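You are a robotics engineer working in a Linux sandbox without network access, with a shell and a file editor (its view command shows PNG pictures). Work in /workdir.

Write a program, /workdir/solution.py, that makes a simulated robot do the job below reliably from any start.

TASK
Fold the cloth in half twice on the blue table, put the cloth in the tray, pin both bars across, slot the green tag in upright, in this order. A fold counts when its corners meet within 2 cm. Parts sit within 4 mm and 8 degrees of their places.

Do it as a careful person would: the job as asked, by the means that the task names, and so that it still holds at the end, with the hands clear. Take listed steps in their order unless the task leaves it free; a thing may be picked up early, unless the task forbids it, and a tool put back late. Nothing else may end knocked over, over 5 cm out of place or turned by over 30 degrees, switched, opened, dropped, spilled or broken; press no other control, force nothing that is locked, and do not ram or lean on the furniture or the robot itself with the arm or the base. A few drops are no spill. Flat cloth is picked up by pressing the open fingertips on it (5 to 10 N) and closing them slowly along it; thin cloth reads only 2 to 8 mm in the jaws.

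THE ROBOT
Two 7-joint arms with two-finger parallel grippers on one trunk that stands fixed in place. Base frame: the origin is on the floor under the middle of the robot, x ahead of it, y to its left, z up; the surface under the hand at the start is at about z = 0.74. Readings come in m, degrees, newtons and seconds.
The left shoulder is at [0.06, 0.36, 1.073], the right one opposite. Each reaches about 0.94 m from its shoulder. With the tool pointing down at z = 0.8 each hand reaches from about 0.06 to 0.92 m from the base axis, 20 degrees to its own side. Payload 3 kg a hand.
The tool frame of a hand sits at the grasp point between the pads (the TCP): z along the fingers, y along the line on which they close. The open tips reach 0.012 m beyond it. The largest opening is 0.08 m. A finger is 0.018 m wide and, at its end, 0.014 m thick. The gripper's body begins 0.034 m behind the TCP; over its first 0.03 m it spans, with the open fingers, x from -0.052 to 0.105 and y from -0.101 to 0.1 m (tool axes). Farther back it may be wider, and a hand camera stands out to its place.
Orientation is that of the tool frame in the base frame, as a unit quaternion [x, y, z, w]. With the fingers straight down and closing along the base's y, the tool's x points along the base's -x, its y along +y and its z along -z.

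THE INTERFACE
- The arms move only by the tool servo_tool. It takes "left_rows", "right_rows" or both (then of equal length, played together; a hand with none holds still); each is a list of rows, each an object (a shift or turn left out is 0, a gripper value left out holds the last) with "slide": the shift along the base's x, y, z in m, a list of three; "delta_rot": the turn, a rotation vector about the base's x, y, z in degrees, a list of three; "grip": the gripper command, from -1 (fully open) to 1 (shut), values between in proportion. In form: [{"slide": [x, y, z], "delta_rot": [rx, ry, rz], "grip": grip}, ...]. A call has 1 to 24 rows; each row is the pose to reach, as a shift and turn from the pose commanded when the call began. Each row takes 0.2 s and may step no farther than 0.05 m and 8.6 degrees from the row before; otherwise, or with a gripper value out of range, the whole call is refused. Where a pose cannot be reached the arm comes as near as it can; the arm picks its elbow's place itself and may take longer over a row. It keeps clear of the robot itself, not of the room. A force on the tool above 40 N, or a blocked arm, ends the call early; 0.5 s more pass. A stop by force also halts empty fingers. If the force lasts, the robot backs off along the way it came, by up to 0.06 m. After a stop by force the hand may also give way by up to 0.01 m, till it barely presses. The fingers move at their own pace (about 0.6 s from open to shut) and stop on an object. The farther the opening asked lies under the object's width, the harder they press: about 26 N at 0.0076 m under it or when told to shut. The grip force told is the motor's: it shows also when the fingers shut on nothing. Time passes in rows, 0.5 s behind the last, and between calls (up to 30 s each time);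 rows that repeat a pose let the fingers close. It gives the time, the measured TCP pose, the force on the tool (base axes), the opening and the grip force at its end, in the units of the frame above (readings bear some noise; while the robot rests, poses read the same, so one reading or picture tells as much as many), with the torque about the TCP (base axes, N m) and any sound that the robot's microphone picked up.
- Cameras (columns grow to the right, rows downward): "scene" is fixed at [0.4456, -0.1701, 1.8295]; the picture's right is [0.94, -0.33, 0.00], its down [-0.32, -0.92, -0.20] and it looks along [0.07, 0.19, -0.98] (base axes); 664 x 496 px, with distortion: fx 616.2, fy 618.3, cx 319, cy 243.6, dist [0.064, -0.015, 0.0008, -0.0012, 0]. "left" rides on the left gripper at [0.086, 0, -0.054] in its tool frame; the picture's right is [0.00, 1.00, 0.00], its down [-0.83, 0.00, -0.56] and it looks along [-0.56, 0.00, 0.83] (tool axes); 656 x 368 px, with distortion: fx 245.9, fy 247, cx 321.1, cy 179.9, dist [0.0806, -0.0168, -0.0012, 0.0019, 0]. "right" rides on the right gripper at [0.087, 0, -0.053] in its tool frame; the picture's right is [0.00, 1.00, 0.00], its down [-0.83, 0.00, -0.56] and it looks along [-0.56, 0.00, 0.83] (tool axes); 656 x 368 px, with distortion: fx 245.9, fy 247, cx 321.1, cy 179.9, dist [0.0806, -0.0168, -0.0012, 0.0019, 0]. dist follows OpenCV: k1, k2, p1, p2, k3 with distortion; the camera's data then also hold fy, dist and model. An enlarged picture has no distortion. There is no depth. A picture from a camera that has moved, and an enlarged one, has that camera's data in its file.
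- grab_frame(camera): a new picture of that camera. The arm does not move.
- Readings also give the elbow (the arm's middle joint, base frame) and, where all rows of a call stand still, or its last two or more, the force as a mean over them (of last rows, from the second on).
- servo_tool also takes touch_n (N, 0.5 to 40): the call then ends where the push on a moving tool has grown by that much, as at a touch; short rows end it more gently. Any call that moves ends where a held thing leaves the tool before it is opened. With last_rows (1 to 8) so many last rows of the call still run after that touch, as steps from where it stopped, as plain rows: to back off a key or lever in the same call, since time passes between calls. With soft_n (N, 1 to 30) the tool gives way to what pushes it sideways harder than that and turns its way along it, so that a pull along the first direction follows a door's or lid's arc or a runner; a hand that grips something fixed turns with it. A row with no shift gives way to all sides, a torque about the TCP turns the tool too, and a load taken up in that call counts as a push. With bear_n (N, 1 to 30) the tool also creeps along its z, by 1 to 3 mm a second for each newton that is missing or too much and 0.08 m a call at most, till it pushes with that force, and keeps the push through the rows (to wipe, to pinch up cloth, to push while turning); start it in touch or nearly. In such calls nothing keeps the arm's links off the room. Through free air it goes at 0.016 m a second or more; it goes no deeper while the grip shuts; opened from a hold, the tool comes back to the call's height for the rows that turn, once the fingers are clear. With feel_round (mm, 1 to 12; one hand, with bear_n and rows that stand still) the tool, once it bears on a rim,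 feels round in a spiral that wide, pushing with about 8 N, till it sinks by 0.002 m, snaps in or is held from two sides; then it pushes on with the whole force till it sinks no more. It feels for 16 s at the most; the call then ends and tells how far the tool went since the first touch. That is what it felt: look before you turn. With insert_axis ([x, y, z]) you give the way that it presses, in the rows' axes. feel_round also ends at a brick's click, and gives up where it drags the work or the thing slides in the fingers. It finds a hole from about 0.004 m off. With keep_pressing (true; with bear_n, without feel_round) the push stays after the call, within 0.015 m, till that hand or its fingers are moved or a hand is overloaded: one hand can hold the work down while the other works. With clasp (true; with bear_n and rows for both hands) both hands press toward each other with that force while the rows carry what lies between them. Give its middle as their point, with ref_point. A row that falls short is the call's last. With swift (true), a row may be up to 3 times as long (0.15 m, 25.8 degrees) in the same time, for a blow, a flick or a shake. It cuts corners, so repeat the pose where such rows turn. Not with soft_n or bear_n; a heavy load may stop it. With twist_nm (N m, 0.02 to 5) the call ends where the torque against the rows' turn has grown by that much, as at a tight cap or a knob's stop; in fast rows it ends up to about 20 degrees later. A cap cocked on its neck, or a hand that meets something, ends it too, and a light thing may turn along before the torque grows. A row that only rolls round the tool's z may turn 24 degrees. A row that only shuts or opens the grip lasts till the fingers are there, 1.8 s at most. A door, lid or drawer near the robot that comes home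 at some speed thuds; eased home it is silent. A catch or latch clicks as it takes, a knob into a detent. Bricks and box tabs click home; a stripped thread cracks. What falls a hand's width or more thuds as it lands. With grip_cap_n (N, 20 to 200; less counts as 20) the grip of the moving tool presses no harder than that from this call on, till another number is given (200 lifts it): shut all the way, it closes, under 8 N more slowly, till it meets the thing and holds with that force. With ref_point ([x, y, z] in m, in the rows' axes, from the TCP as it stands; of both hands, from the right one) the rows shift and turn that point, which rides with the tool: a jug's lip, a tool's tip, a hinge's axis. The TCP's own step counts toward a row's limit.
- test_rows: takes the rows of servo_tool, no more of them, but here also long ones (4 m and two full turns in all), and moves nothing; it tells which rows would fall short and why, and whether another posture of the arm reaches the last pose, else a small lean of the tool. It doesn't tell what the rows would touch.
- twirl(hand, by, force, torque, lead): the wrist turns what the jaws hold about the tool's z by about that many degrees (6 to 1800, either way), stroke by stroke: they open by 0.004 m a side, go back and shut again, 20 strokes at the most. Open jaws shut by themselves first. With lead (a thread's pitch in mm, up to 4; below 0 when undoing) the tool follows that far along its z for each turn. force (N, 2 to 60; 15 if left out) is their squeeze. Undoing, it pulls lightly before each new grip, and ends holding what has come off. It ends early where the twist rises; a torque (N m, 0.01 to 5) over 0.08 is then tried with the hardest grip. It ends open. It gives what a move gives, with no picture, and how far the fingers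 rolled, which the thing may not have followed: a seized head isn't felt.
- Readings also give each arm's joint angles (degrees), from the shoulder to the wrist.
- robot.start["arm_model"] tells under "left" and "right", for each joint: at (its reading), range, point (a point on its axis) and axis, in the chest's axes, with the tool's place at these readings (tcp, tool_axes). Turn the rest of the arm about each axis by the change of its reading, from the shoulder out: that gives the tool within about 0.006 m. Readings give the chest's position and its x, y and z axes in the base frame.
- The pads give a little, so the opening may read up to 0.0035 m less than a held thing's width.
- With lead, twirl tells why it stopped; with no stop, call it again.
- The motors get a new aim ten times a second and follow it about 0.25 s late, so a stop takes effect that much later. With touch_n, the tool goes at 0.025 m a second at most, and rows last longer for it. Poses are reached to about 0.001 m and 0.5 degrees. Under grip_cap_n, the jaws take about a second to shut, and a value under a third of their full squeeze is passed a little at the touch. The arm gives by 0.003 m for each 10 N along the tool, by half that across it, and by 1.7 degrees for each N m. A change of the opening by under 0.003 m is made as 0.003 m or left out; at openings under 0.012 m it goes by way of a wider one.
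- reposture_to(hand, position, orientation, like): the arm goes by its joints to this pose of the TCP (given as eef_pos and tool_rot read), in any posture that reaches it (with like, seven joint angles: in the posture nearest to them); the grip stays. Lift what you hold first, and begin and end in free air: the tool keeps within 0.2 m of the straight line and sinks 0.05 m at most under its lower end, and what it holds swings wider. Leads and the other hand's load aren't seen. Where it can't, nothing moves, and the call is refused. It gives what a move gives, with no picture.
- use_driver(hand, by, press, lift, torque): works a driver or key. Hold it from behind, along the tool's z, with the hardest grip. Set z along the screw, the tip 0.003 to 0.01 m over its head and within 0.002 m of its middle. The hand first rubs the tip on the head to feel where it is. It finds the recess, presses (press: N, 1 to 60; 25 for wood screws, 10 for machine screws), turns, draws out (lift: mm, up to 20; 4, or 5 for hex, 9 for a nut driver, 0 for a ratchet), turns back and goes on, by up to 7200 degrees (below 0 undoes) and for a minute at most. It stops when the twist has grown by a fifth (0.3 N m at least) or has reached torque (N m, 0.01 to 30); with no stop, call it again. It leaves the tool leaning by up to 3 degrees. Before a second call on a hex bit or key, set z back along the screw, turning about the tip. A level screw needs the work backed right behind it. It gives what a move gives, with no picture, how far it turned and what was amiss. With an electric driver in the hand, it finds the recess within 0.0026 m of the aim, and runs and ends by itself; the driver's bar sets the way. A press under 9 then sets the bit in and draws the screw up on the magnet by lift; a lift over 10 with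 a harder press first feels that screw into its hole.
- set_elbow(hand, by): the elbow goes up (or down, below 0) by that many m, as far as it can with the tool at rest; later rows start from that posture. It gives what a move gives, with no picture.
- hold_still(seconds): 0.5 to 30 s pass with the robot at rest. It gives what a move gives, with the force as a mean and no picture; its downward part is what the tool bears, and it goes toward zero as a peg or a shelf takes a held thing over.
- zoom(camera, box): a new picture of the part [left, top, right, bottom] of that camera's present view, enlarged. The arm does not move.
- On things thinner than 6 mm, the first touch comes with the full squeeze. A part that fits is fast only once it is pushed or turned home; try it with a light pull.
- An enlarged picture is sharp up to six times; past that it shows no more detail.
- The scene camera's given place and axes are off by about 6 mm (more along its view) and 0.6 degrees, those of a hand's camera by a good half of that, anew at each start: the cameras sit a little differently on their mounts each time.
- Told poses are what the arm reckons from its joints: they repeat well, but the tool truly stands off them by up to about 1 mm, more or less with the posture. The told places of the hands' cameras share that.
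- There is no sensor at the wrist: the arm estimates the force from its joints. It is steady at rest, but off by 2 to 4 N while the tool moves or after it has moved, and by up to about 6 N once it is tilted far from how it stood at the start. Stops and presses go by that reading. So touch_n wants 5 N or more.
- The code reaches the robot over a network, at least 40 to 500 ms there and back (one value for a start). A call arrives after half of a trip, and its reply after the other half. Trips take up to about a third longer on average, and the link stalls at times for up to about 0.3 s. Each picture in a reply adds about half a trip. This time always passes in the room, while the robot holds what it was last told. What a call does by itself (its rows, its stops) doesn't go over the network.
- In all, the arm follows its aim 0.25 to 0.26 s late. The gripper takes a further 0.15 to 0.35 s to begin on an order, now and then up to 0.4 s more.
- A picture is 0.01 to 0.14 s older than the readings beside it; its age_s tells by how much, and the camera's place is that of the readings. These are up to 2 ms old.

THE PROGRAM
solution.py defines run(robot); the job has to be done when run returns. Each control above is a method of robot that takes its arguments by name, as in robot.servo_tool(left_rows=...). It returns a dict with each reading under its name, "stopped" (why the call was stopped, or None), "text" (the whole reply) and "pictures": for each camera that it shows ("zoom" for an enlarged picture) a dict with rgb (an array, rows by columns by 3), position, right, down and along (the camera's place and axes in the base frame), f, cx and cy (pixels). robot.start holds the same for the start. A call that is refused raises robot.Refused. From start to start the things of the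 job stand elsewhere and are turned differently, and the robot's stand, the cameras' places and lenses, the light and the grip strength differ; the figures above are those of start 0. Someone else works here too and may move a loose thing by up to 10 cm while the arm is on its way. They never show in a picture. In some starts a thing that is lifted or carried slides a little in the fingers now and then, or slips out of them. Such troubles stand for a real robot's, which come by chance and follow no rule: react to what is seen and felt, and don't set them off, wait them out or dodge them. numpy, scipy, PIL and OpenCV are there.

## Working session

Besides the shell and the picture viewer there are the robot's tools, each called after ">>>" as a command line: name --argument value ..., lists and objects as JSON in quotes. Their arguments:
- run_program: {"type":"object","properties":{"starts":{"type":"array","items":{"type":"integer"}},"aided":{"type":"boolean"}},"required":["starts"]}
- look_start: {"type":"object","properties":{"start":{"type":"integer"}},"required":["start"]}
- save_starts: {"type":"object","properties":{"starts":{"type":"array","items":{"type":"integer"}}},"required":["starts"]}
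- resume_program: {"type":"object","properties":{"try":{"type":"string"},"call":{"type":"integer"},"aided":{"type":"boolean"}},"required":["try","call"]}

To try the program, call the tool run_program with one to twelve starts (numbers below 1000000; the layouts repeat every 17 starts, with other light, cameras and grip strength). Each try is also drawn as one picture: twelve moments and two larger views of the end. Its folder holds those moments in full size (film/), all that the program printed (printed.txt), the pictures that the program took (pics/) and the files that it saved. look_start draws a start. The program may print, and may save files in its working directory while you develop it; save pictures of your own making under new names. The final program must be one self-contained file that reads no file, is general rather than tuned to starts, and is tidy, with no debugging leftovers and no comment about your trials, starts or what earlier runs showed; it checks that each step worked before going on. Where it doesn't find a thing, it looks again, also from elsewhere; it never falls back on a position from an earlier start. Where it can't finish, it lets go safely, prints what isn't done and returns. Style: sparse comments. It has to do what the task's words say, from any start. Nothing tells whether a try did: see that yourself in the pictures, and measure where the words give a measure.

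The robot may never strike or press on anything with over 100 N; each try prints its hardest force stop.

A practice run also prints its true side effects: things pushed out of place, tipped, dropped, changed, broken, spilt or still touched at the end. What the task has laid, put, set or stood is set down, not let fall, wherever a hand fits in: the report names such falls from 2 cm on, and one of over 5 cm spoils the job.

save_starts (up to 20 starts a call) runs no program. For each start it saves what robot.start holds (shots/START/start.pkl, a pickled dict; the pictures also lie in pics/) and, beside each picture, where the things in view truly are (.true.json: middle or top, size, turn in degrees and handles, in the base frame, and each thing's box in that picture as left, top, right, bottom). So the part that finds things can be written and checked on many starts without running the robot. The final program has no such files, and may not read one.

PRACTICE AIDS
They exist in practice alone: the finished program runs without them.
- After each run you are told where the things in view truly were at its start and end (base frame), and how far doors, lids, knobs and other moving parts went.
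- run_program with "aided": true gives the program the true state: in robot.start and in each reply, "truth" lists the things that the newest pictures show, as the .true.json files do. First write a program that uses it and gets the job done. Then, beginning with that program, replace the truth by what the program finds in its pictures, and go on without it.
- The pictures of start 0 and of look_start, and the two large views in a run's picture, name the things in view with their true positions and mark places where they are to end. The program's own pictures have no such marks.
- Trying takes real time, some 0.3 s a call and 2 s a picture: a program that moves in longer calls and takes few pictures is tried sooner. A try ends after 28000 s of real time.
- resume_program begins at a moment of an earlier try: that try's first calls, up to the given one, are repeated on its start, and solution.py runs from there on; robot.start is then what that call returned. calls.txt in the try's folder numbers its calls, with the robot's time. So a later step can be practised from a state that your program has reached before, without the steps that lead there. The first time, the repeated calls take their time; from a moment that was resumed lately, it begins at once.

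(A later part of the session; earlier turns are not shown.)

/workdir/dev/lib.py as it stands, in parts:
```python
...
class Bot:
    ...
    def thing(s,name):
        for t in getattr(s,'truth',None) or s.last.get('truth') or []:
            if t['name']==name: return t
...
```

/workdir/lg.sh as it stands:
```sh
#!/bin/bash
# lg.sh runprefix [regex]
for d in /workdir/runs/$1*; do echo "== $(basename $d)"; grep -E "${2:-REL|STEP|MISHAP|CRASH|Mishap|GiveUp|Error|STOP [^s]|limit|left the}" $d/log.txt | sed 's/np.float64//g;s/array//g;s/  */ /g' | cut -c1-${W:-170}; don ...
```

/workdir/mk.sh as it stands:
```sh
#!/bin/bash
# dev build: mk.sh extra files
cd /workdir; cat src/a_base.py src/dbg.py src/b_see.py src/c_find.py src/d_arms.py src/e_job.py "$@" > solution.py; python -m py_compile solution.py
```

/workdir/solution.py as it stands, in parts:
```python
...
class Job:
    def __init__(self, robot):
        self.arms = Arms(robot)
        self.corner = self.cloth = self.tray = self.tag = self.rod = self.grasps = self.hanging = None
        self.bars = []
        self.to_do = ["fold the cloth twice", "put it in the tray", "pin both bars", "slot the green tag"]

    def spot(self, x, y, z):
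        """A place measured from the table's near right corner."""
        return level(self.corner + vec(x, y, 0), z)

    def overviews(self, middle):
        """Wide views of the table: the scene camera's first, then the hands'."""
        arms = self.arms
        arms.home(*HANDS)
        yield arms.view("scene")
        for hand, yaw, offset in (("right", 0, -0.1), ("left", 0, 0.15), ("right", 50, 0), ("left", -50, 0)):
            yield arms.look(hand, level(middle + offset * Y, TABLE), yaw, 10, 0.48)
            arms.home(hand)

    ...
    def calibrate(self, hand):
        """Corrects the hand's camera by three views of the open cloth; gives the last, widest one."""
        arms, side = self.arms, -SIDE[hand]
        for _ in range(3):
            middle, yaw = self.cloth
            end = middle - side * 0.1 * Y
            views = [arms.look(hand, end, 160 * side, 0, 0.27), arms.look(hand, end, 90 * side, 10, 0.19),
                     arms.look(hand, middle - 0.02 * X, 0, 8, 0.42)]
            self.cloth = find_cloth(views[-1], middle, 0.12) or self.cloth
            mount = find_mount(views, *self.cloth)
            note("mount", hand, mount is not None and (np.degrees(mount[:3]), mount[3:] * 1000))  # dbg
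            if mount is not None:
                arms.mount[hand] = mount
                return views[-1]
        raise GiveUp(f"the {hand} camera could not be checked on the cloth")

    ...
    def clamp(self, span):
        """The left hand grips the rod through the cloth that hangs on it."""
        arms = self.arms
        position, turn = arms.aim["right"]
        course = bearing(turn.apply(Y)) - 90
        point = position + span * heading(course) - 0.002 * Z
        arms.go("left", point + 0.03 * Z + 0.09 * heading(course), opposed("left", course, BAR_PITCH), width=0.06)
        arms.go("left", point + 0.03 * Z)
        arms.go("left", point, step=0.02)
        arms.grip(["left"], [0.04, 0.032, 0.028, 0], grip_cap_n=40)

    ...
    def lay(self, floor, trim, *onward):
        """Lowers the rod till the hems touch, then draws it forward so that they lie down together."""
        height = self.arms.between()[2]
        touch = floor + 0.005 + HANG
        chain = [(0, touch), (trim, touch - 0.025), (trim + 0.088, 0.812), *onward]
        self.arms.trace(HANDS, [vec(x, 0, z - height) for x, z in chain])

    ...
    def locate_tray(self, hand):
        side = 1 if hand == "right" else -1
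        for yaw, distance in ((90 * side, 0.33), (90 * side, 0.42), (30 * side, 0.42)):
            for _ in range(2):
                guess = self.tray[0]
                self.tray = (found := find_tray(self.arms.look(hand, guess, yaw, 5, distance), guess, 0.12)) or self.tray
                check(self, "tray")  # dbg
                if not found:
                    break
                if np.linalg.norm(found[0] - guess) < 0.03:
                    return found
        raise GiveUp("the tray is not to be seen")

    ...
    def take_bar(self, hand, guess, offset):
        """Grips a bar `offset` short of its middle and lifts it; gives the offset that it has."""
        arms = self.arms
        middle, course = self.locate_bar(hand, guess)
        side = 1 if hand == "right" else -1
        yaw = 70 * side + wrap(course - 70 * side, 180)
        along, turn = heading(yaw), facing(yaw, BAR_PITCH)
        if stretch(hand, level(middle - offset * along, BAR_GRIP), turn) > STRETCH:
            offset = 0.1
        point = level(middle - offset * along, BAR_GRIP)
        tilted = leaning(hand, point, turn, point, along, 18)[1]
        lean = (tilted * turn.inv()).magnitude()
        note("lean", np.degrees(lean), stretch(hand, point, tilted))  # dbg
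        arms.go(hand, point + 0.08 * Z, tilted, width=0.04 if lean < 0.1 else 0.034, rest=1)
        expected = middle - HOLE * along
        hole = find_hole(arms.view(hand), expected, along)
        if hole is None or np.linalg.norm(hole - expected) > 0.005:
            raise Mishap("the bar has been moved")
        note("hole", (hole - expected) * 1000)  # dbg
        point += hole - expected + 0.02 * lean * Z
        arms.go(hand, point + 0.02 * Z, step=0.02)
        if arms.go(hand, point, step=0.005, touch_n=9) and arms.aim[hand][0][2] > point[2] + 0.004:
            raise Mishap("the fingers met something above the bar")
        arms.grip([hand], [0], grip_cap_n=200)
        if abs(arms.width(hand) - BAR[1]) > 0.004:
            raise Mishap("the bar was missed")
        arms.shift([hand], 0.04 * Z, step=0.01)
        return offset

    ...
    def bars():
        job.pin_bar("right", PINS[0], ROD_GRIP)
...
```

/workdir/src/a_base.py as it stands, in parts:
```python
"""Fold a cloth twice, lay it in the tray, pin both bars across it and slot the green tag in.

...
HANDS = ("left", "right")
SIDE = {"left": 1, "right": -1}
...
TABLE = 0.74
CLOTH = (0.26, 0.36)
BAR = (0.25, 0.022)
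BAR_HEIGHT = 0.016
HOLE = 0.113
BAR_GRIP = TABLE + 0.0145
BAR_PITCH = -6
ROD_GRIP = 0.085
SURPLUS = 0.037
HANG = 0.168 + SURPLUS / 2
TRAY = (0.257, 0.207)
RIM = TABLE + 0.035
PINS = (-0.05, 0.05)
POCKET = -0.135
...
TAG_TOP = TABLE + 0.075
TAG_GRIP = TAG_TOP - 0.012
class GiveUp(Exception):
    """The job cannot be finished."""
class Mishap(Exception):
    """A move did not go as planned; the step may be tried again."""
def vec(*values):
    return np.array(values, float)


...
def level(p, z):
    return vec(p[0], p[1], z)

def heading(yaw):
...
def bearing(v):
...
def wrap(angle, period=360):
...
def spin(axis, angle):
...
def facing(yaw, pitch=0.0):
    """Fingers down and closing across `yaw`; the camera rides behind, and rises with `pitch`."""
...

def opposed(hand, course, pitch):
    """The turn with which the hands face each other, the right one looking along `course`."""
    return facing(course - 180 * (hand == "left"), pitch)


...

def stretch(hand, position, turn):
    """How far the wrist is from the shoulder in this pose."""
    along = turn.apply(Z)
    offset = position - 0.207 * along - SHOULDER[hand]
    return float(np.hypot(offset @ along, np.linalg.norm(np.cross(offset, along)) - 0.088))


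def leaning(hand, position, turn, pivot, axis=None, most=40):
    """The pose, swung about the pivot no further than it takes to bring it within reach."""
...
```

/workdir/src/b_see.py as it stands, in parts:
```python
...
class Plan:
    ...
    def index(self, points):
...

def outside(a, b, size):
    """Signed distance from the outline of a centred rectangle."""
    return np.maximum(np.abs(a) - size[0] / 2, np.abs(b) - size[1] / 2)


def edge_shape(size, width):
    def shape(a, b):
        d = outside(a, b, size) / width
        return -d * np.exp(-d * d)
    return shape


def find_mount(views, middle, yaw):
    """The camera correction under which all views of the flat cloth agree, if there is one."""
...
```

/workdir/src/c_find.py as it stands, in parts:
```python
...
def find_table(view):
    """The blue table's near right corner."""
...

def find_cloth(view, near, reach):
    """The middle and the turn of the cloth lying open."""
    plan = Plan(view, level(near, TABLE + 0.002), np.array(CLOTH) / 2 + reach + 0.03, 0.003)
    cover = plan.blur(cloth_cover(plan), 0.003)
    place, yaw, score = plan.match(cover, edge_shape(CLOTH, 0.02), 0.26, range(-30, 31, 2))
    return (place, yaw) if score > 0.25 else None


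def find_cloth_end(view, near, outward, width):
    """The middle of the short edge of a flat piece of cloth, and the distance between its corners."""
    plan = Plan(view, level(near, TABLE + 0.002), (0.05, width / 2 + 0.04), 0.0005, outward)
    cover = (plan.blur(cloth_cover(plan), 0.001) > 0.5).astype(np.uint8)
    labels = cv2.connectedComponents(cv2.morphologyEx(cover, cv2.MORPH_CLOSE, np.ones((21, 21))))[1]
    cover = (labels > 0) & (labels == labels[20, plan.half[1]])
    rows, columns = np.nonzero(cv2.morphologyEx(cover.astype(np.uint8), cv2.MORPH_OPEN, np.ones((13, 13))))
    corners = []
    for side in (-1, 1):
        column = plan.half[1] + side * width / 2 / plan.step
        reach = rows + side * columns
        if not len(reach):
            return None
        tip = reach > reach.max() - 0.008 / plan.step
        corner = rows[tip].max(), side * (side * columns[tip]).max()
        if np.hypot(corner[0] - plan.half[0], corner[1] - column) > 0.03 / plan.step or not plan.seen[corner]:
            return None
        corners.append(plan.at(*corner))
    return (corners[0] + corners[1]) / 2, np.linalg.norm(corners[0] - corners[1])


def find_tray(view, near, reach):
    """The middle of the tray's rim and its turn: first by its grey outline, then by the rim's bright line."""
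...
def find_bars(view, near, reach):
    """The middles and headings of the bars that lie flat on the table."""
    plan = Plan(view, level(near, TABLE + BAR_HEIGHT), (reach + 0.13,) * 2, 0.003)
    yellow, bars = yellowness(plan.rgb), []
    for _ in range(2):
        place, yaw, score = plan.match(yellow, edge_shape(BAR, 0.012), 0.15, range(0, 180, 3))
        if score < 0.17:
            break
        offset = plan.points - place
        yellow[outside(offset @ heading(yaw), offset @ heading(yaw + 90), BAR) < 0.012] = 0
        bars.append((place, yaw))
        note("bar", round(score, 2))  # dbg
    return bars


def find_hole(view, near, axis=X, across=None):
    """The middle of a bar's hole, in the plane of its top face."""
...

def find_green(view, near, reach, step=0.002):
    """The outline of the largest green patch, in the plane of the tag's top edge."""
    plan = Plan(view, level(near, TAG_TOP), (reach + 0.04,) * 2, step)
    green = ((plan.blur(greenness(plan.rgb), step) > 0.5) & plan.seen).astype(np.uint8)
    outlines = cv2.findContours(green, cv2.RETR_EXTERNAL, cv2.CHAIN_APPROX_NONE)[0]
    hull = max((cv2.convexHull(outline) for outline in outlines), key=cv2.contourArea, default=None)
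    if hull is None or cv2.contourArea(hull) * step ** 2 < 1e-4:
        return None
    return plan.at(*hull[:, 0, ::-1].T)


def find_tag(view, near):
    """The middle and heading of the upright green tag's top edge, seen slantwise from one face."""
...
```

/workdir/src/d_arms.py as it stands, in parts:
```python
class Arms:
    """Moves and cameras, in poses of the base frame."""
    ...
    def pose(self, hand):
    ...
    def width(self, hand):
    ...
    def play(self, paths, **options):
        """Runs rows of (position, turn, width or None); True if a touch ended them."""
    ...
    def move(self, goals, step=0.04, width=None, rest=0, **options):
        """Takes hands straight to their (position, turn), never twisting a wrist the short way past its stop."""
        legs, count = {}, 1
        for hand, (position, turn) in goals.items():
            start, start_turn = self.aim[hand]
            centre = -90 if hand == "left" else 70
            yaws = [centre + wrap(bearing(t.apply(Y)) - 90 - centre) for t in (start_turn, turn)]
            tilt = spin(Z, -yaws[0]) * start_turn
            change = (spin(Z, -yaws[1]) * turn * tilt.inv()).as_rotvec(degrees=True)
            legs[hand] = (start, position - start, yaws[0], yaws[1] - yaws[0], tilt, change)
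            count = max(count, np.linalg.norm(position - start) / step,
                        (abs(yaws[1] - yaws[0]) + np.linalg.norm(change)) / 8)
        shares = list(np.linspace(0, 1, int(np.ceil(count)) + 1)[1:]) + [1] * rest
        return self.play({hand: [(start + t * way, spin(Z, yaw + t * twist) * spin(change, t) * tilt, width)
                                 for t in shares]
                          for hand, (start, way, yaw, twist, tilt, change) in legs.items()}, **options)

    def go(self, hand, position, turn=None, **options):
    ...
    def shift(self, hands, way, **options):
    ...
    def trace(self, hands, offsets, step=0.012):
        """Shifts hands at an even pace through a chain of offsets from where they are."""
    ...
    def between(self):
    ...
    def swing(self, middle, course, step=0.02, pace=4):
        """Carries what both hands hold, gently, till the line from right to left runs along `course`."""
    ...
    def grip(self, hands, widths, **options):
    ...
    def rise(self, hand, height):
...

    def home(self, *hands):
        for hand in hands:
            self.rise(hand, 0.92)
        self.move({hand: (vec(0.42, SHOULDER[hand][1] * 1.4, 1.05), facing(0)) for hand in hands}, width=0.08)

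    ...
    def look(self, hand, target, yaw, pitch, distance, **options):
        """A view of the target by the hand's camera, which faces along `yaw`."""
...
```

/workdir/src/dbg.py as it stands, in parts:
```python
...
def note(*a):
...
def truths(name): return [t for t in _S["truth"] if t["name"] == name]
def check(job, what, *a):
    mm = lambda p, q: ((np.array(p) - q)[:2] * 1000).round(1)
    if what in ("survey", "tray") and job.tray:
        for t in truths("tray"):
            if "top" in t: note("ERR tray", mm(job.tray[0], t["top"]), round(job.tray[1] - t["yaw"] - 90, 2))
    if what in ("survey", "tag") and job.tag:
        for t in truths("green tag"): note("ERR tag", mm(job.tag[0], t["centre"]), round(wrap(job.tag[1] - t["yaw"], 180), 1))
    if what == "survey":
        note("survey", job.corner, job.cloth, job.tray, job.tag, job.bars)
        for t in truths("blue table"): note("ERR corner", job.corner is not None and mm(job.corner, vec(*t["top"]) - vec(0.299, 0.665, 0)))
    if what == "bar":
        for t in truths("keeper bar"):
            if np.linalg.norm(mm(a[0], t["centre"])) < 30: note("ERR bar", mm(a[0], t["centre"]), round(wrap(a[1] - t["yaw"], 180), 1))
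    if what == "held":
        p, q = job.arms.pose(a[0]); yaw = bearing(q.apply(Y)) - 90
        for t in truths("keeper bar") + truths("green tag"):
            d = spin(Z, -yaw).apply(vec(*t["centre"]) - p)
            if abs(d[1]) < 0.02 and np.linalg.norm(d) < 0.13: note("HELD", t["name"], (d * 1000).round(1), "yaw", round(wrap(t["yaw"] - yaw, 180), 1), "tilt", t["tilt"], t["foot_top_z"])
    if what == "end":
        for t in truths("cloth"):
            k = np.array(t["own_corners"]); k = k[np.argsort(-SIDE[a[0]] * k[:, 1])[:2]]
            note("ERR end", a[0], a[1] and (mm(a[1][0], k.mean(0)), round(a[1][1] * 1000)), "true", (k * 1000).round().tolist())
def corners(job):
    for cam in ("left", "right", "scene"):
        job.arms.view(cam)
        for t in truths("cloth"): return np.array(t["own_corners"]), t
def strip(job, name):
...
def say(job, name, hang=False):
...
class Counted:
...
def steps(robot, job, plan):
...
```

```bash
cd /workdir; cat > src/e_job.py <<'E'


class Job:
    def __init__(self, robot):
        self.arms = Arms(robot)
        self.corner = self.cloth = self.tray = self.tag = self.rod = self.hanging = None
        self.bars = []
        self.offset = ROD_GRIP
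        self.to_do = ["fold the cloth twice", "put it in the tray", "pin both bars", "slot the green tag"]

    def spot(self, x, y, z):
        """A place measured from the table's near right corner."""
        return level(self.corner + vec(x, y, 0), z)

    def attempt(self, step, *hands, tries=4):
        """Repeats a step till it works; after a mishap the hands let go and draw back."""
        for _ in range(tries):
            try:
                return step()
            except Mishap as mishap:
                trouble = mishap
                note("MISHAP", step.__name__, mishap)  # dbg
                self.arms.let_go(*hands)
        raise GiveUp(trouble)

    # Finding things

    def overviews(self, middle):
        """Wide views of the table: the scene camera's first, then the hands'."""
        arms = self.arms
        arms.home(*HANDS)
        yield arms.view("scene")
        for hand, yaw, offset in (("right", 0, -0.1), ("left", 0, 0.15), ("right", 50, 0), ("left", -50, 0)):
            view = arms.look(hand, level(middle + offset * Y, TABLE), yaw, 10, 0.48)
            arms.home(hand)
            yield view

    def survey(self):
        middle = vec(0.6, 0, TABLE)
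        for view in self.overviews(middle):
            self.corner = find_table(view) if self.corner is None else self.corner
            self.cloth = self.cloth or find_cloth(view, middle - 0.1 * Y, 0.25)
            self.tray = self.tray or find_tray(view, middle + 0.2 * Y, 0.25)
            check(self, "survey")  # dbg
            if self.corner is not None and self.cloth and self.tray:
                return
        raise GiveUp("the table, the cloth and the tray were not all found")

    def calibrate(self, hand):
        """Corrects the hand's camera by three views of the open cloth; gives the last, widest one."""
        arms, side = self.arms, SIDE[hand]
        for _ in range(3):
            middle = self.cloth[0]
            end = middle + side * 0.1 * Y
            views = [arms.look(hand, end, -160 * side, 0, 0.27), arms.look(hand, end, -90 * side, 10, 0.19),
                     arms.look(hand, middle - 0.02 * X, 0, 8, 0.42)]
            self.cloth = find_cloth(views[-1], middle, 0.12) or self.cloth
            mount = find_mount(views, *self.cloth)
            note("mount", hand, mount is not None and (np.degrees(mount[:3]), mount[3:] * 1000))  # dbg
            if mount is not None:
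                arms.mount[hand] = mount
                return views[-1]
        raise GiveUp(f"the {hand} camera could not be checked on the cloth")

    def prepare(self):
        self.survey()
        self.calibrate("left")
        self.arms.home("left")
        view = self.calibrate("right")
        corner = find_table(view)
        if corner is not None and np.linalg.norm(corner - self.corner) < 0.04:
            self.corner = corner
        self.bars = find_bars(view, self.spot(0.38, 0.2, TABLE), 0.2)
        green = find_green(view, self.spot(0.35, 0.35, TABLE), 0.25)
        self.tag = (self.spot(0.3, 0.35, TAG_TOP) if green is None else green.mean(0)), 90
        check(self, "survey")  # dbg

    def locate_tray(self, hand):
        for yaw, distance in ((90, 0.33), (90, 0.42), (30, 0.45)):
            for _ in range(2):
                guess = self.tray[0]
                found = find_tray(self.arms.look(hand, guess, -SIDE[hand] * yaw, 5, distance), guess, 0.13)
                if not found:
                    break
                self.tray = found
                check(self, "tray")  # dbg
                if np.linalg.norm(found[0] - guess) < 0.03:
                    return
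        raise GiveUp("the tray is not to be seen")

    def locate_bar(self, guess, yaw=0):
        """The middle and heading of the loose bar nearest to the guess; any other one is noted."""
        views = [(guess, yaw, 0.28), (guess, yaw, 0.42), (guess, 60, 0.36),
                 (self.spot(0.25, 0.2, TABLE), 0, 0.45), (self.spot(0.25, 0.5, TABLE), 50, 0.45)]
        for target, yaw, distance in views:
            for _ in range(2):
                view = self.arms.look("right", target, yaw, 5, distance, width=0.08)
                loose = [bar for bar in find_bars(view, target, 0.2) if gap_to(bar[0], self.tray, TRAY) > 0]
                if not loose:
                    break
                nearest, *others = sorted(loose, key=lambda bar: np.linalg.norm(bar[0] - guess))
                self.bars = others or [bar for bar in self.bars if np.linalg.norm(bar[0] - nearest[0]) > 0.03]
                bar = refine_bar(view, *nearest)
                if bar and np.linalg.norm(bar[0] - target) < 0.05 and distance < 0.3:
                    check(self, "bar", *bar)  # dbg
                    return bar
                target, distance = nearest[0], 0.28
        raise GiveUp("a bar is not to be seen")

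    def cloth_ends(self, width):
        """Brings each hand over its end of the flat cloth; gives the middles of those ends."""
        arms = self.arms
        for _ in range(4):
            middle, yaw = self.cloth
            along = heading(yaw + 90)
            for hand in HANDS:
                arms.rise(hand, 0.85)
            arms.move({hand: (level(middle + SIDE[hand] * 0.15 * along, 0.86), opposed(hand, yaw + 90, 5))
                       for hand in HANDS}, width=0.08, rest=1)
            views = {hand: arms.view(hand) for hand in HANDS}
            ends = {hand: find_cloth_end(views[hand], middle + SIDE[hand] * CLOTH[1] / 2 * along,
                                         SIDE[hand] * along, width) for hand in HANDS}
            check(self, "ends", ends)  # dbg
            if all(end is not None for end in ends.values()):
                self.cloth = (ends["left"] + ends["right"]) / 2, bearing(ends["left"] - ends["right"]) - 90
                return ends
            arms.home("left")
            self.cloth = find_cloth(arms.look("right", middle, 0, 8, 0.42), middle, 0.15, width) or self.cloth
        raise GiveUp("the cloth does not lie as it should")

    # Handling the bars

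    def choose_grip(self, middle, course):
        """How far short of a bar's middle the fingers have room, and the hand's turn there."""
        along, upright, options = heading(course), facing(course, BAR_PITCH), []
        for offset in (ROD_GRIP, 0.1, 0.06, 0.03, 0, -0.03, -0.06, -0.09):
            point = level(middle - offset * along, BAR_GRIP)
            tips = [point + side * 0.023 * heading(course + 90) for side in (-1, 1)]
            room = min([0.009, gap_to(self.tag[0], (point, course), (0.19, 0.24))]
                       + [gap_to(tip, bar, BAR) for tip in tips for bar in self.bars])
            turn = leaning("right", point, upright, point, along, 25)[1]
            options.append((-room, round((turn * upright.inv()).magnitude(), 2), offset, turn))
        return min(options, key=lambda option: option[:2])[1:]

    def close_on_bar(self, point, turn, width):
        arms = self.arms
        arms.rise("right", point[2] + 0.07)
        arms.go("right", point + 0.07 * Z, turn, width=width)
        arms.go("right", point + 0.025 * Z, step=0.015)
        if arms.go("right", point, step=0.005, touch_n=9) and arms.aim["right"][0][2] > point[2] + 0.004:
            raise Mishap("the fingers met something above the bar")
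        arms.grip(["right"], [0], grip_cap_n=200)
        if abs(arms.width("right") - BAR[1]) > 0.004:
            raise Mishap("the bar was missed")

    def bar_slide(self):
        """How far the held bar lies ahead of its place in the right hand, judged by its near hole."""
        position, turn = self.arms.pose("right")
        frame = turn * facing(0, BAR_PITCH).inv()
        expected = position + frame.apply(vec(self.offset - HOLE, 0, TABLE + BAR_HEIGHT - BAR_GRIP))
        hole = find_hole(self.arms.view("right", fingers=False), expected, frame.apply(X), frame.apply(Y))
        note("in hand", None if hole is None else frame.inv().apply(hole - expected) * 1000)  # dbg
        check(self, "held", "right")  # dbg
        return np.inf if hole is None else (hole - expected) @ frame.apply(X)

    def set_bar_down(self, middle, course):
        """Carries the held bar low over the table, and lays it with its middle at the given place."""
        arms = self.arms
        position, turn = arms.aim["right"]
        point = level(middle - self.offset * heading(course), BAR_GRIP)
        self.bars.insert(0, (level(middle, TABLE + BAR_HEIGHT), course))
        arms.go("right", level(point, position[2]), spin(Z, course - yaw_of(turn)) * turn, step=0.03)
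        arms.go("right", point + 0.03 * Z, step=0.02)
        arms.go("right", point, step=0.005, touch_n=9)
        arms.grip(["right"], [0.04])
        arms.rise("right", 0.86)

    def take_bar(self):
        """Lifts a loose bar squarely by its right end; one that lies awkwardly is first moved into the open."""
        arms, clearing = self.arms, self.spot(0.1, 0.21, TABLE)
        for _ in range(3):
            guess = min((bar[0] for bar in self.bars), key=lambda middle: middle[0], default=self.spot(0.38, 0.2, TABLE))
            middle, course = self.locate_bar(guess)
            course = 70 + wrap(course - 70, 180)
            lean, self.offset, turn = self.choose_grip(middle, course)
            note("grip", lean, self.offset)  # dbg
            square = lean == 0 and self.offset >= ROD_GRIP
            try:
                self.close_on_bar(level(middle - self.offset * heading(course), BAR_GRIP + 0.02 * lean), turn, 0.033)
                if square:
                    slide = self.bar_slide()
                    if abs(slide) > 0.008:
                        raise Mishap("the bar was moved")
                    self.offset += slide
                arms.shift(["right"], 0.04 * Z, step=0.01)
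            except Mishap:
                self.bars.insert(0, (middle, course))
                raise
            if square:
                return
            self.set_bar_down(clearing, 90)
        raise Mishap("the bar cannot be gripped squarely")

    # The first fold

    def check_cloth_held(self):
        if not all(0.001 < self.arms.width(hand) < 0.012 for hand in HANDS):
            raise Mishap("the cloth is not in both hands")

    def pinch_midline(self):
        arms = self.arms
        ends, course = self.cloth_ends(CLOTH[0]), self.cloth[1] + 90
        arms.move({hand: (level(ends[hand] - SIDE[hand] * 0.03 * heading(course), TABLE + 0.022),
                          opposed(hand, course, 5)) for hand in HANDS}, step=0.025, width=0.04)
        for hand in HANDS:
            arms.shift([hand], -0.014 * Z, step=0.002, touch_n=5)
        arms.grip(HANDS, [0.04, 0.04, *np.linspace(0.04, 0, 9), 0, 0], bear_n=5, grip_cap_n=40)
        self.check_cloth_held()
        arms.shift(HANDS, 0.13 * Z, step=0.012)
        self.check_cloth_held()

    def pinch_fold(self):
        """Takes the folded strip up again by its fold."""
        arms = self.arms
        ends, yaw = self.cloth_ends(CLOTH[0] / 2), self.cloth[1]
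        grasps = {hand: (level(ends[hand] - 0.043 * heading(yaw) - SIDE[hand] * 0.033 * heading(yaw + 90), TABLE + 0.0155),
                         opposed(hand, yaw + 90, 5)) for hand in HANDS}
        arms.move({hand: (position + 0.06 * Z, turn) for hand, (position, turn) in grasps.items()}, width=0.05)
        arms.move(grasps, step=0.02)
        arms.grip(HANDS, [*np.linspace(0.05, 0, 7), 0, 0], grip_cap_n=40)
        self.check_cloth_held()
        arms.trace(HANDS, [0.1 * t * X + 0.125 * (1 - (1 - t) ** 1.3) * Z for t in np.linspace(0.1, 1, 10)], 0.013)
        self.check_cloth_held()

    def drape(self, place, height):
        """Carries the cloth hanging by its fold to a place, and lays it down from there, hems first."""
        arms, paths = self.arms, {}
        arms.swing(level(place, height + 0.122), 90, pace=3)
        for hand, (position, _) in arms.aim.items():
            points = [position - 0.15 * t * X - 0.122 * t ** 1.3 * Z for t in np.linspace(0.05, 1, 20)]
            paths[hand] = [(*leaning(hand, point, opposed(hand, 90, 5), point), None) for point in points]
        self.cloth = place - 0.1 * X, 0
        arms.play(paths)
        arms.grip(HANDS, [0.04, 0.04])
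        arms.shift(HANDS, 0.1 * Z, step=0.025)
        strip(self, "draped")  # dbg

    def fold_lengthwise(self):
        self.pinch_midline()
        self.drape(self.spot(0.33, 0.22, TABLE), TABLE + 0.02)

    # The second fold

    def lay_out_rod(self):
        """Lays a bar across the table's near edge, to fold the strip over."""
        self.arms.home("left")
        self.take_bar()
        place = self.spot(0.045, 0.22, TABLE + BAR_HEIGHT)
        self.set_bar_down(place, 0)
        middle, course = self.locate_bar(place, 90)
        self.rod = middle, wrap(course, 180)
        if np.linalg.norm(middle - place) > 0.015 or abs(self.rod[1]) > 3:
            self.bars.insert(0, self.rod)
            raise Mishap("the bar does not lie where it was put")

    def drape_over_rod(self):
        self.pinch_fold()
        self.drape(self.rod[0] + vec(0.14, -ROD_LEAD, 0), TABLE + 0.022)
        self.cloth_ends(CLOTH[0] / 2)
        lead = (self.rod[0] - self.cloth[0]) @ heading(self.rod[1] + 90)
        note("REL lead", round(lead * 1000, 1), "x", round((self.cloth[0] - self.rod[0])[0] * 1000, 1), "yaw", round(self.cloth[1] - self.rod[1], 1))  # dbg
        if abs(lead - ROD_LEAD) > 0.006:
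            raise Mishap("the strip does not lie right over the bar")

    def clamp(self):
        """The left hand grips the rod through the cloth that hangs on it."""
        arms = self.arms
        position, turn = arms.aim["right"]
        along = heading(yaw_of(turn))
        point = position + SPAN * along - 0.002 * Z
        arms.go("left", point + 0.03 * Z + 0.09 * along, opposed("left", yaw_of(turn), BAR_PITCH), width=0.06)
        arms.view("left")  # dbg
        arms.go("left", point + 0.03 * Z)
        arms.go("left", point, step=0.02)
        arms.grip(["left"], [0.04, 0.032, 0.028, 0], grip_cap_n=40)
        say(self, "hang", True)  # dbg

    def lift_rod(self):
        arms = self.arms
        middle, course = self.rod
        self.offset = ROD_GRIP
        point = level(middle - ROD_GRIP * heading(course), BAR_GRIP + 0.001)
        arms.move({"left": (level(point + vec(0.22, 0.12, 0), 0.98), facing(-135)),
                   "right": (level(point - 0.06 * Y, 0.87), facing(30))}, width=0.046)
        arms.go("left", level(point + 0.24 * X, 0.985), facing(-180, BAR_PITCH))
        self.close_on_bar(point, facing(course, BAR_PITCH), 0.04)
        self.bar_slide()  # dbg
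        arms.go("right", level(point, 0.965), step=0.012)
        self.bar_slide()  # dbg
        self.clamp()
        arms.swing(self.spot(0.07, 0.21, 0.964), 90, 0.025, 5)
        arms.reading = arms.robot.set_elbow(hand="right", by=0.3)
        self.hanging = dict(arms.aim)

    def lay(self, floor, trim, *onward):
        """Lowers the rod till the hems touch, then draws it forward so that they lie down together."""
        height = self.arms.between()[2]
        touch = floor + 0.005 + HANG
        chain = [(0, touch), (trim, touch - 0.025), (trim + 0.088, 0.812), *onward]
        self.arms.trace(HANDS, [vec(x, 0, z - height) for x, z in chain])

    def settle(self):
        arms = self.arms
        poses = dict(arms.aim)
        self.lay(TABLE, 0.035)
        say(self, "settle")  # dbg
        arms.move({hand: (position + vec(0.09, 0, -0.085), turn) for hand, (position, turn) in poses.items()}, step=0.016)
        arms.move(poses, step=0.016, rest=3)
        say(self, "hang", True)  # dbg

    def fold_crosswise(self):
        arms = self.arms
        self.settle()
        self.lay(TABLE, 0.025, (0.155, 0.78), (0.17, 0.763))
        arms.grip(["left"], [0.05])
        arms.go("left", arms.aim["left"][0] + vec(0, 0.03, 0.1))
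        arms.look("left", level(self.hanging["left"][0] + vec(0.04, 0.03, 0), TABLE), -90, 0, 0.2)
        say(self, "TABLE")  # dbg

    def take_up_again(self):
        arms = self.arms
        position, turn = arms.aim["right"]
        self.locate_tray("left")
        arms.go("left", self.hanging["left"][0] + vec(0, 0.1, 0.03), self.hanging["left"][1])
        arms.go("right", level(position + 0.035 * X, 0.765), spin(Y, 27) * turn, step=0.006)
        arms.trace(["right"], [vec(x, 0, z - 0.765) for x, z in ((0.01, 0.79), (-0.03, 0.85), (-0.09, 0.92), (-0.13, 0.96))])
        arms.go("right", *self.hanging["right"], step=0.015)
        self.clamp()
        self.settle()

    def put_in_tray(self):
        arms = self.arms
        middle, yaw = self.tray
        arms.swing(level(middle + vec(-0.103, 0.017 - SPAN / 2, 0), 0.985), 90)
        say(self, "hang", True)  # dbg
        self.lay(TABLE + 0.004, 0.025, (0.128, 0.812))
        say(self, "tray")  # dbg
        arms.grip(["left"], [0.05])
        arms.go("left", arms.aim["left"][0] + vec(0, 0.03, 0.1))
        arms.look("left", level(middle + vec(-0.05, 0.05, 0), TABLE), -90, 0, 0.2)
        arms.shift(["right"], -0.21 * Y, step=0.012)
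        arms.look("left", level(middle, TABLE), -90, 5, 0.25)
        say(self, "TRAY")  # dbg
        self.locate_tray("left")
        arms.home("left")

    # Pinning and tagging

    def push_home(self, hand, seat, turn):
        """Lowers the held part into its seat, feeling round for it if it lands on a rim."""
        arms = self.arms
        for _ in range(2):
            position = arms.aim[hand][0]
            arms.go(hand, level(position, seat[2] - 0.004), turn, step=0.003, touch_n=7)
            note("seat", (arms.aim[hand][0] - seat) * 1000)  # dbg
            if arms.aim[hand][0][2] < seat[2] + 0.004:
                return True
            with suppress(Mishap):
                arms.grip([hand], [None, None], bear_n=8, feel_round=6)
        return False

    def pin_held_bar(self, pins):
        arms = self.arms
        middle, yaw = self.tray
        middle, course = middle + pins * heading(yaw), yaw + 90
        seat = level(middle - self.offset * heading(course), BAR_GRIP + RIM - TABLE)
        turn = facing(course, BAR_PITCH)
        arms.rise("right", seat[2] + 0.045)
        arms.go("right", seat + 0.045 * Z, turn)
        arms.go("right", seat + 0.03 * Z, step=0.01, rest=2)
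        slide = self.bar_slide()
        self.push_home("right", seat, turn)
        arms.grip(["right"], [0.034, 0.034])
        view = arms.look("right", level(middle, RIM), course, 5, 0.25, width=0.08)
        bar = refine_bar(view, level(middle, RIM + BAR_HEIGHT), course)
        note("REL pinned", bar and ((bar[0] - middle) * 1000, bar[1] - course))  # dbg

    def pin_bars(self):
        self.pin_held_bar(PINS[0])
        self.attempt(self.take_bar, "right")
        self.pin_held_bar(PINS[1])

    def slot_tag(self):
        arms = self.arms
        pocket = lambda: self.tray[0] + POCKET * heading(self.tray[1])
        hand = min(HANDS, key=lambda h: max(stretch(h, level(p, TAG_GRIP), facing(0)) for p in (self.tag[0], pocket())))
        side = -SIDE[hand]
        arms.home(*HANDS)
        self.locate_tray(hand)
        for yaw, distance in ((0, 0.2), (0, 0.32)):
            found = find_tag(arms.look(hand, self.tag[0], yaw, -5, distance), self.tag[0])
            if found:
                break
        self.tag = found
        check(self, "tag")  # dbg
        top, course = self.tag
        turn = facing(90 * side + wrap(course - 90, 180))
        arms.go(hand, top + 0.05 * Z, turn, width=0.03)
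        arms.go(hand, level(top, TAG_GRIP), step=0.005, touch_n=8)
        arms.grip([hand], [0.012, 0], grip_cap_n=200)
        arms.view(hand)
        arms.shift([hand], 0.07 * Z, step=0.008)
        turn = facing(self.tray[1] + 90 * side)
        arms.go(hand, level(pocket(), TAG_GRIP + 0.07), turn)
        arms.go(hand, level(pocket(), TAG_GRIP + 0.04), step=0.01, rest=2)
        arms.view(hand)
        check(self, "held", hand)  # dbg
        self.push_home(hand, level(pocket(), TAG_GRIP - 0.001), turn)
        arms.grip([hand], [0.024, 0.024])
        found = find_tag(arms.look(hand, level(pocket(), TAG_TOP), 0, -5, 0.2), pocket())
        note("REL slotted", found and ((found[0] - pocket()) * 1000, found[1]))  # dbg
E
python - <<'E'
s=open('src/a_base.py').read()
s=s.replace('''SURPLUS = 0.037
HANG = 0.168 + SURPLUS / 2
''','''ROD_LEAD = 0.015
SPAN = 0.14
HANG = 0.1865
''')
s=s.replace('''def opposed(''','''def yaw_of(turn):
    return bearing(turn.apply(Y)) - 90


def opposed(''')
s=s.replace('''def stretch(''','''def outside(a, b, size):
    """Signed distance from the outline of a centred rectangle."""
    return np.maximum(np.abs(a) - size[0] / 2, np.abs(b) - size[1] / 2)


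def gap_to(points, thing, size):
    """Signed distance from the outline of a thing, given as (middle, heading)."""
    offset = points - thing[0]
    return outside(offset @ heading(thing[1]), offset @ heading(thing[1] + 90), size)


def stretch(''')
open('src/a_base.py','w').write(s)
s=open('src/b_see.py').read()
a=s.index("def outside("); b=s.index("def edge_shape")
s=s[:a]+s[b:]
open('src/b_see.py','w').write(s)
s=open('src/c_find.py').read()
s=s.replace('''def find_cloth(view, near, reach):
    """The middle and the turn of the cloth lying open."""''','''def find_cloth(view, near, reach, width=CLOTH[0]):
    """The middle and the turn of the cloth, lying open or as a strip of that width."""''').replace("edge_shape(CLOTH, 0.02)","edge_shape((width, CLOTH[1]), 0.02)")
s=s.replace('''"""The middle of the short edge of a flat piece of cloth, and the distance between its corners."""''','''"""The middle of a short edge of the flat cloth, if it is as wide as it should be."""''')
s=s.replace('''    return (corners[0] + corners[1]) / 2, np.linalg.norm(corners[0] - corners[1])
''','''    note("  end width", round(np.linalg.norm(corners[0] - corners[1]) * 1000))  # dbg
    return (corners[0] + corners[1]) / 2 if abs(np.linalg.norm(corners[0] - corners[1]) - width) < 0.015 else None
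''')
s=s.replace('''        offset = plan.points - place
        yellow[outside(offset @ heading(yaw), offset @ heading(yaw + 90), BAR) < 0.012] = 0
''','''        yellow[gap_to(plan.points, (place, yaw), BAR) < 0.004] = 0
''')
s=s.replace('''def find_green(''','''def refine_bar(view, middle, course):
    """A bar's middle and heading by its two holes."""
    first, second = (find_hole(view, middle + end * HOLE * heading(course), heading(course)) for end in (-1, 1))
    if first is None or second is None or abs(np.linalg.norm(second - first) - 2 * HOLE) > 0.007:
        return None
    return (first + second) / 2, bearing(second - first)


def find_green(''')
open('src/c_find.py','w').write(s)
s=open('src/d_arms.py').read()
s=s.replace("wrap(bearing(t.apply(Y)) - 90 - centre)","wrap(yaw_of(t) - centre)")
s=s.replace('''    def home(self''','''    def let_go(self, *hands):
        for hand in hands:
            with suppress(Mishap):
                self.grip([hand], [min(self.width(hand) + 0.012, 0.08) if self.width(hand) > 0.015 else 0.034])
            with suppress(Mishap):
                self.rise(hand, 0.88)

    def home(self''')
open('src/d_arms.py','w').write(s)
s=open('src/dbg.py').read()
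a=s.index('    if what == "end":'); b=s.index("def corners(job)")
s=s[:a]+'''    if what == "ends":
        for t in truths("cloth"):
            k = np.array(t["own_corners"]); k = k[np.argsort(-k[:, 1])]
            note("ERR ends", [None if a[0][h] is None else mm(a[0][h], q.mean(0)) for h, q in zip(HANDS, (k[:2], k[2:]))])
'''+s[b:]
open('src/dbg.py','w').write(s)
E
cat > dev/r2.py <<'E'


def run(robot):
    robot = Counted(robot); job = Job(robot); arms = job.arms
    def end():
        arms.home(*HANDS); arms.view("scene"); say(job, "END")
        for t in truths("keeper bar") + truths("green tag") + truths("tray"): note("END", t)
    A = lambda n, *h: (n, lambda: job.attempt(getattr(job, n), *h))
    P = lambda n: (n, getattr(job, n))
    try:
        steps(robot, job, [P("prepare"), A("fold_lengthwise", *HANDS), A("lay_out_rod", "right"), A("drape_over_rod", *HANDS), P("lift_rod"), P("fold_crosswise"), P("take_up_again"), P("put_in_tray"), P("pin_bars"), P("slot_tag"), ("end", end)])
    except Exception:
        import traceback; note("CRASH", traceback.format_exc()[-500:])
E
./mk.sh dev/r2.py; python -m pyflakes solution.py 2>&1 | head
```

```text
python3.13: No module named pyflakes
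```

>>> run_program --starts '[4,2]' --aided true

```text
start 4: the program ran to its end; ended at 359 s after 189 calls; force stops 0; side effects: none; picture: runs/074_start4/film.png
truly, at the start (base frame, m): cloth middle [0.523, -0.036, 0.741], its own corners [[0.398, 0.158, 0.741], [0.38, -0.202, 0.742], [0.639, -0.224, 0.741], [0.657, 0.135, 0.741]], 100% lying open; blue table top [0.649, 0.415, 0.74], turned -90.0 degrees; tray top [0.545, 0.315, 0.744], turned -90.0 degrees; keeper bar middle [0.705, -0.045, 0.748], turned -92.0 degrees; keeper bar middle [0.76, -0.064, 0.748], turned -92.0 degrees; green tag middle [0.705, 0.13, 0.78], turned -90.0 degrees; tray middle [0.539, 0.315, 0.767], turned -90.0 degrees; swatch pad middle [0.6, 0.515, 0.752], turned -180.0 degrees; binding roll middle [0.46, 0.515, 0.756], turned 90.0 degrees; leaflet middle [0.843, 0.425, 0.873], turned -90.0 degrees; red tag middle [0.765, 0.13, 0.78], turned -90.0 degrees; brown mailer right inner wall middle [0.52, 0.614, 0.741], turned to 0.0 degrees (shut 90.0, open 0.0); brown mailer right wall top middle [0.52, 0.645, 0.741], turned to 0.0 degrees (shut 90.0, open 0.0); brown mailer right outer wall middle [0.52, 0.678, 0.741], turned to 0.0 degrees (shut 90.0, open 0.0); brown mailer right back ear middle [0.611, 0.682, 0.741], turned to 0.0 degrees (shut 90.0, open 0.0); label roll middle [0.898, -0.18, 0.76], turned 90.0 degrees
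truly, at the end (base frame, m): cloth middle [0.54, 0.323, 0.751], its own corners [[0.472, 0.382, 0.76], [0.459, 0.376, 0.745], [0.476, 0.385, 0.745], [0.486, 0.38, 0.754]], 27% lying open; blue table top [0.649, 0.415, 0.74], turned -90.0 degrees; tray top [0.544, 0.316, 0.744], turned -90.0 degrees; keeper bar middle [0.495, 0.317, 0.783], turned -90.0 degrees; keeper bar middle [0.594, 0.317, 0.783], turned -90.0 degrees; green tag middle [0.409, 0.317, 0.779], turned -91.0 degrees; binding roll middle [0.46, 0.515, 0.756], turned 90.0 degrees; blue t-shirt middle [0.464, -0.644, 0.786], its own corners (two of the hem, then the upper outer ends) [[0.562, -0.686, 0.742], [0.53, -0.668, 0.741], [0.561, -0.604, 0.77], [0.56, -0.618, 0.744]], the middle of its top edge [0.405, -0.623, 0.819], 13% lying open; brown mailer right inner wall middle [0.52, 0.614, 0.741], turned to 0.0 degrees (shut 90.0, open 0.0); swatch pad middle [0.6, 0.515, 0.752], turned -180.0 degrees; brown mailer right wall top middle [0.52, 0.645, 0.741], turned to 0.0 degrees (shut 90.0, open 0.0); brown mailer right front ear middle [0.428, 0.682, 0.741], turned to -0.0 degrees (shut 90.0, open 0.0); brown mailer right outer wall middle [0.52, 0.678, 0.741], turned to 0.0 degrees (shut 90.0, open 0.0); tray middle [0.539, 0.316, 0.767], turned -90.0 degrees; brown mailer right back ear middle [0.611, 0.682, 0.741], turned to 0.0 degrees (shut 90.0, open 0.0); brown mailer front wall middle [0.427, 0.81, 0.741], turned to 0.0 degrees (shut 90.0, open 0.0)
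truly, parts that move: brown mailer right inner wall turns from 90 (shut) to 0 (open) degrees: 0 at the start, 0 to 0 on the way, 0 at the end; brown mailer right wall top turns from 90 (shut) to 0 (open) degrees: 0 at the start, 0 to 0 on the way, 0 at the end; brown mailer right outer wall turns from 90 (shut) to 0 (open) degrees: 0 at the start, 0 to 0 on the way, 0 at the end; brown mailer right back ear turns from 90 (shut) to 0 (open) degrees: 0 at the start, 0 to 0 on the way, 0 at the end; brown mailer right front ear turns from 90 (shut) to 0 (open) degrees: -0 at the start, -0 to -0 on the way, -0 at the end; brown mailer front wall turns from 90 (shut) to 0 (open) degrees: 0 at the start, 0 to 0 on the way, 0 at the end

start 2: the program ran to its end; ended at 166 s after 76 calls; force stops 0; side effects: none; picture: runs/074_start2/film.png
truly, at the start (base frame, m): cloth middle [0.58, -0.229, 0.741], its own corners [[0.445, -0.042, 0.741], [0.446, -0.402, 0.742], [0.706, -0.411, 0.741], [0.705, -0.051, 0.741]], 100% lying open; blue table top [0.699, 0.215, 0.74], turned -90.0 degrees; tray top [0.595, 0.115, 0.744], turned -90.0 degrees; keeper bar middle [0.741, -0.248, 0.748], turned -88.0 degrees; keeper bar middle [0.829, -0.295, 0.748], turned 100.0 degrees; green tag middle [0.755, -0.07, 0.78], turned -90.0 degrees; brown mailer front wall middle [0.477, 0.61, 0.741], turned to 0.0 degrees (shut 90.0, open 0.0); brown mailer right front ear middle [0.478, 0.482, 0.741], turned to -0.0 degrees (shut 90.0, open 0.0); brown mailer middle [0.57, 0.61, 0.741], turned -90.0 degrees; brown mailer left front ear middle [0.478, 0.739, 0.741], turned to -0.0 degrees (shut 90.0, open 0.0); brown mailer right outer wall middle [0.57, 0.478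, 0.741], turned to 0.0 degrees (shut 90.0, open 0.0); brown mailer right wall top middle [0.57, 0.445, 0.741], turned to 0.0 degrees (shut 90.0, open 0.0); brown mailer left outer wall middle [0.57, 0.743, 0.741], turned to 0.0 degrees (shut 90.0, open 0.0); brown mailer right inner wall middle [0.57, 0.414, 0.741], turned to 0.0 degrees (shut 90.0, open 0.0); brown mailer back wall middle [0.663, 0.61, 0.741], turned to -0.0 degrees (shut 90.0, open 0.0); brown mailer left wall top middle [0.57, 0.775, 0.741], turned to 0.0 degrees (shut 90.0, open 0.0)
truly, at the end (base frame, m): cloth middle [0.631, -0.232, 0.742], its own corners [[0.689, -0.045, 0.741], [0.69, -0.403, 0.741], [0.693, -0.413, 0.742], [0.688, -0.054, 0.743]], 53% lying open; blue table top [0.699, 0.215, 0.74], turned -90.0 degrees; tray top [0.595, 0.115, 0.744], turned -90.0 degrees; keeper bar middle [0.444, -0.23, 0.748], turned -180.0 degrees; keeper bar middle [0.829, -0.295, 0.748], turned 100.0 degrees; green tag middle [0.755, -0.07, 0.78], turned -90.0 degrees; brown mailer right outer wall middle [0.57, 0.478, 0.741], turned to 0.0 degrees (shut 90.0, open 0.0); brown mailer right wall top middle [0.57, 0.445, 0.741], turned to 0.0 degrees (shut 90.0, open 0.0); brown mailer right inner wall middle [0.57, 0.414, 0.741], turned to 0.0 degrees (shut 90.0, open 0.0); brown mailer middle [0.57, 0.61, 0.741], turned -90.0 degrees; binding roll middle [0.51, 0.315, 0.756], turned 90.0 degrees; brown mailer right back ear middle [0.662, 0.482, 0.741], turned to 0.0 degrees (shut 90.0, open 0.0); brown mailer back wall middle [0.663, 0.61, 0.741], turned to -0.0 degrees (shut 90.0, open 0.0); swatch pad middle [0.65, 0.315, 0.752], turned -180.0 degrees; tray middle [0.589, 0.115, 0.767], turned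 -90.0 degrees
truly, parts that move: brown mailer front wall turns from 90 (shut) to 0 (open) degrees: 0 at the start, 0 to 0 on the way, 0 at the end; brown mailer right front ear turns from 90 (shut) to 0 (open) degrees: -0 at the start, -0 to -0 on the way, -0 at the end; brown mailer left front ear turns from 90 (shut) to 0 (open) degrees: -0 at the start, -0 to -0 on the way, -0 at the end; brown mailer right outer wall turns from 90 (shut) to 0 (open) degrees: 0 at the start, 0 to 0 on the way, 0 at the end; brown mailer right wall top turns from 90 (shut) to 0 (open) degrees: 0 at the start, 0 to 0 on the way, 0 at the end; brown mailer left outer wall turns from 90 (shut) to 0 (open) degrees: 0 at the start, 0 to 0 on the way, 0 at the end; brown mailer right inner wall turns from 90 (shut) to 0 (open) degrees: 0 at the start, 0 to 0 on the way, 0 at the end; brown mailer back wall turns from 90 (shut) to 0 (open) degrees: -0 at the start, -0 to -0 on the way, -0 at the end
```

```bash
cd /workdir; ./lg.sh 074 "REL|STEP|CRASH|MISHAP|Mishap|GiveUp|Error|STOP [^s]|limit|left the|seat|grip "
```

```text
== 074_start2
 0.0 STEP prepare call 0
 40.0 STEP fold_lengthwise call 18
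 82.4 REL draped L [ 1. 9. -2.] R [-2. 10. -1.] from hands [ 110. 1. -118.] from rod None top 0.756
 82.4 STEP lay_out_rod call 32
 94.6 grip 0.0 0.085
 107.0 mv r [ 744.5 -332. 791.3] w0.0 F[1.3, 2.1, 0.5] STOP stopped in row 5 (right hand): the held thing left the tool; the commanded pose 
 107.0 MISHAP lay_out_rod stopped in row 5 (right hand): the held thing left the tool; the commanded pose is now the measured one
 115.0 grip 0.0 0.085
 127.0 mv r [ 745.9 -332.3 795.1] w0.0 F[1.7, 1.3, -0.9] STOP stopped in row 5 (right hand): the held thing left the tool; the commanded pose 
 127.0 MISHAP lay_out_rod stopped in row 5 (right hand): the held thing left the tool; the commanded pose is now the measured one
 134.9 grip 0.0 0.085
 161.1 mv r [ 379.2 -234. 899.2] w79.6 F[-1.5, -0.9, -0.7] STOP out of reach
 161.1 STOP ['right hand out of reach, approached as far as the arm can: row 4 (row 4: joint 5, 6 at its end (1 is at the shoulder); short by 0.008 m and 6.0 degrees)'] [
 161.1 MISHAP lay_out_rod out of reach
 164.5 mv r [ 379.1 -233.9 899.1] w79.6 F[-1.3, -0.8, -0.7] STOP out of reach
 164.5 STOP ['right hand out of reach, approached as far as the arm can: row 1 (row 1: joint 5, 6 at its end (1 is at the shoulder); short by 0.019 m and 6.0 degrees)'] [
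 164.5 MISHAP lay_out_rod out of reach
 165.6 CRASH ^^^^^^^^^^^^^^^^^^^^^^^^^^^^^^^^^^^^^^^^^^^^^^^^^^^^^^^^^^^^^^^^^^^^^^^^^^^^^^^^^
 note("STEP", name, "call", robot.n); step()
 raise GiveUp(trouble)
<run_path>.GiveUp: out of reach
== 074_start4
 0.0 STEP prepare call 0
 34.1 STEP fold_lengthwise call 18
 73.0 REL draped L [ 1. 9. -2.] R [-4. 10. -1.] from hands [ 110. -0. -118.] from rod None top 0.756
 73.0 STEP lay_out_rod call 32
 83.8 grip 0.0 0.085
 108.2 STEP drape_over_rod call 52
 122.4 mv l [530.4 115.1 755.7] w7.5 F[0.2, -2.3, 1.7] | r [ 533.7 -175.8 755.4] w7.9 F[0.4, -0.4, 3.4] STOP stopped in row 6 (left hand): the held thing left the tool; t
 138.4 REL draped L [ 4. 9. -2.] R [-3. 8. -1.] from hands [ 110. 0. -120.] from rod [100. -15. -14.] top 0.771
 140.0 REL lead 13.1 x 36.9 yaw 0.1
 140.0 STEP lift_rod call 69
 166.4 REL hang splay -12 a -6 t 8 | delta -31 e -6 s 8 | u 184 len 161 flare 47 w 25.7 21.6 top 0.977 pic 22
 174.2 STEP fold_crosswise call 88
 181.0 REL settle splay -7 a -6 t 12 | delta 34 e -10 s 1 | u 188 len 85 GAP 48 w 25.5 21.6 top 0.826 pic 23
 185.9 REL hang splay -15 a -6 t 10 | delta -29 e -5 s 8 | u 182 len 161 flare 48 w 25.5 21.6 top 0.977 pic 24
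 197.6 REL TABLE splay -5 a -3 t 8 | delta 15 e -27 s -15 | u 189 len 97 GAP 45 w 50.4 21.6 top 0.783 pic 26
 197.6 STEP take_up_again call 101
 225.7 REL hang splay 1 a -4 t 6 | delta -63 e -6 s 10 | u 185 len 161 flare 56 w 25.3 21.6 top 0.976 pic 29
 230.3 REL settle splay -1 a -2 t 6 | delta -4 e -21 s -11 | u 185 len 89 GAP 32 w 25.3 21.6 top 0.826 pic 30
 235.2 REL hang splay -0 a -4 t 5 | delta -64 e -5 s 10 | u 185 len 160 flare 65 w 25.3 21.6 top 0.976 pic 31
 235.2 STEP put_in_tray call 120
 245.0 REL hang splay -0 a -4 t 4 | delta -63 e -6 s 10 | u 186 len 161 flare 61 w 25.3 21.6 top 0.997 pic 32
 249.9 REL tray splay 1 a -4 t 5 | delta -8 e -15 s -3 | u 186 len 97 GAP 25 w 25.3 21.6 top 0.826 pic 33
 261.1 REL TRAY splay 0 a -3 t 5 | delta -12 e -16 s -2 | u 395 len 93 GAP 29 w 50.4 21.6 top 0.773 pic 36
 266.9 STEP pin_bars call 138
 274.9 seat [ 0.23 1.17 20.9 ]
 281.4 seat [ 1.43 -1.63 1. ]
 285.6 REL pinned None
 289.3 grip 0.0 0.085
 308.9 seat [ 0.73 -0.05 -0.2 ]
 313.8 REL pinned None
 313.8 STEP slot_tag call 167
 347.9 seat [ 0.46 -0.73 -1.3 ]
 354.3 REL slotted (([-0.8 , -0.59, 40. ]), -90.4511385467873)
 354.3 STEP end call 186
 358.5 REL END splay 12 a -16 t 2 | delta 0 e 3 s 5 | u 57 len 885 GAP 29 w 79.9 80.1 top 0.773 pic 50
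```

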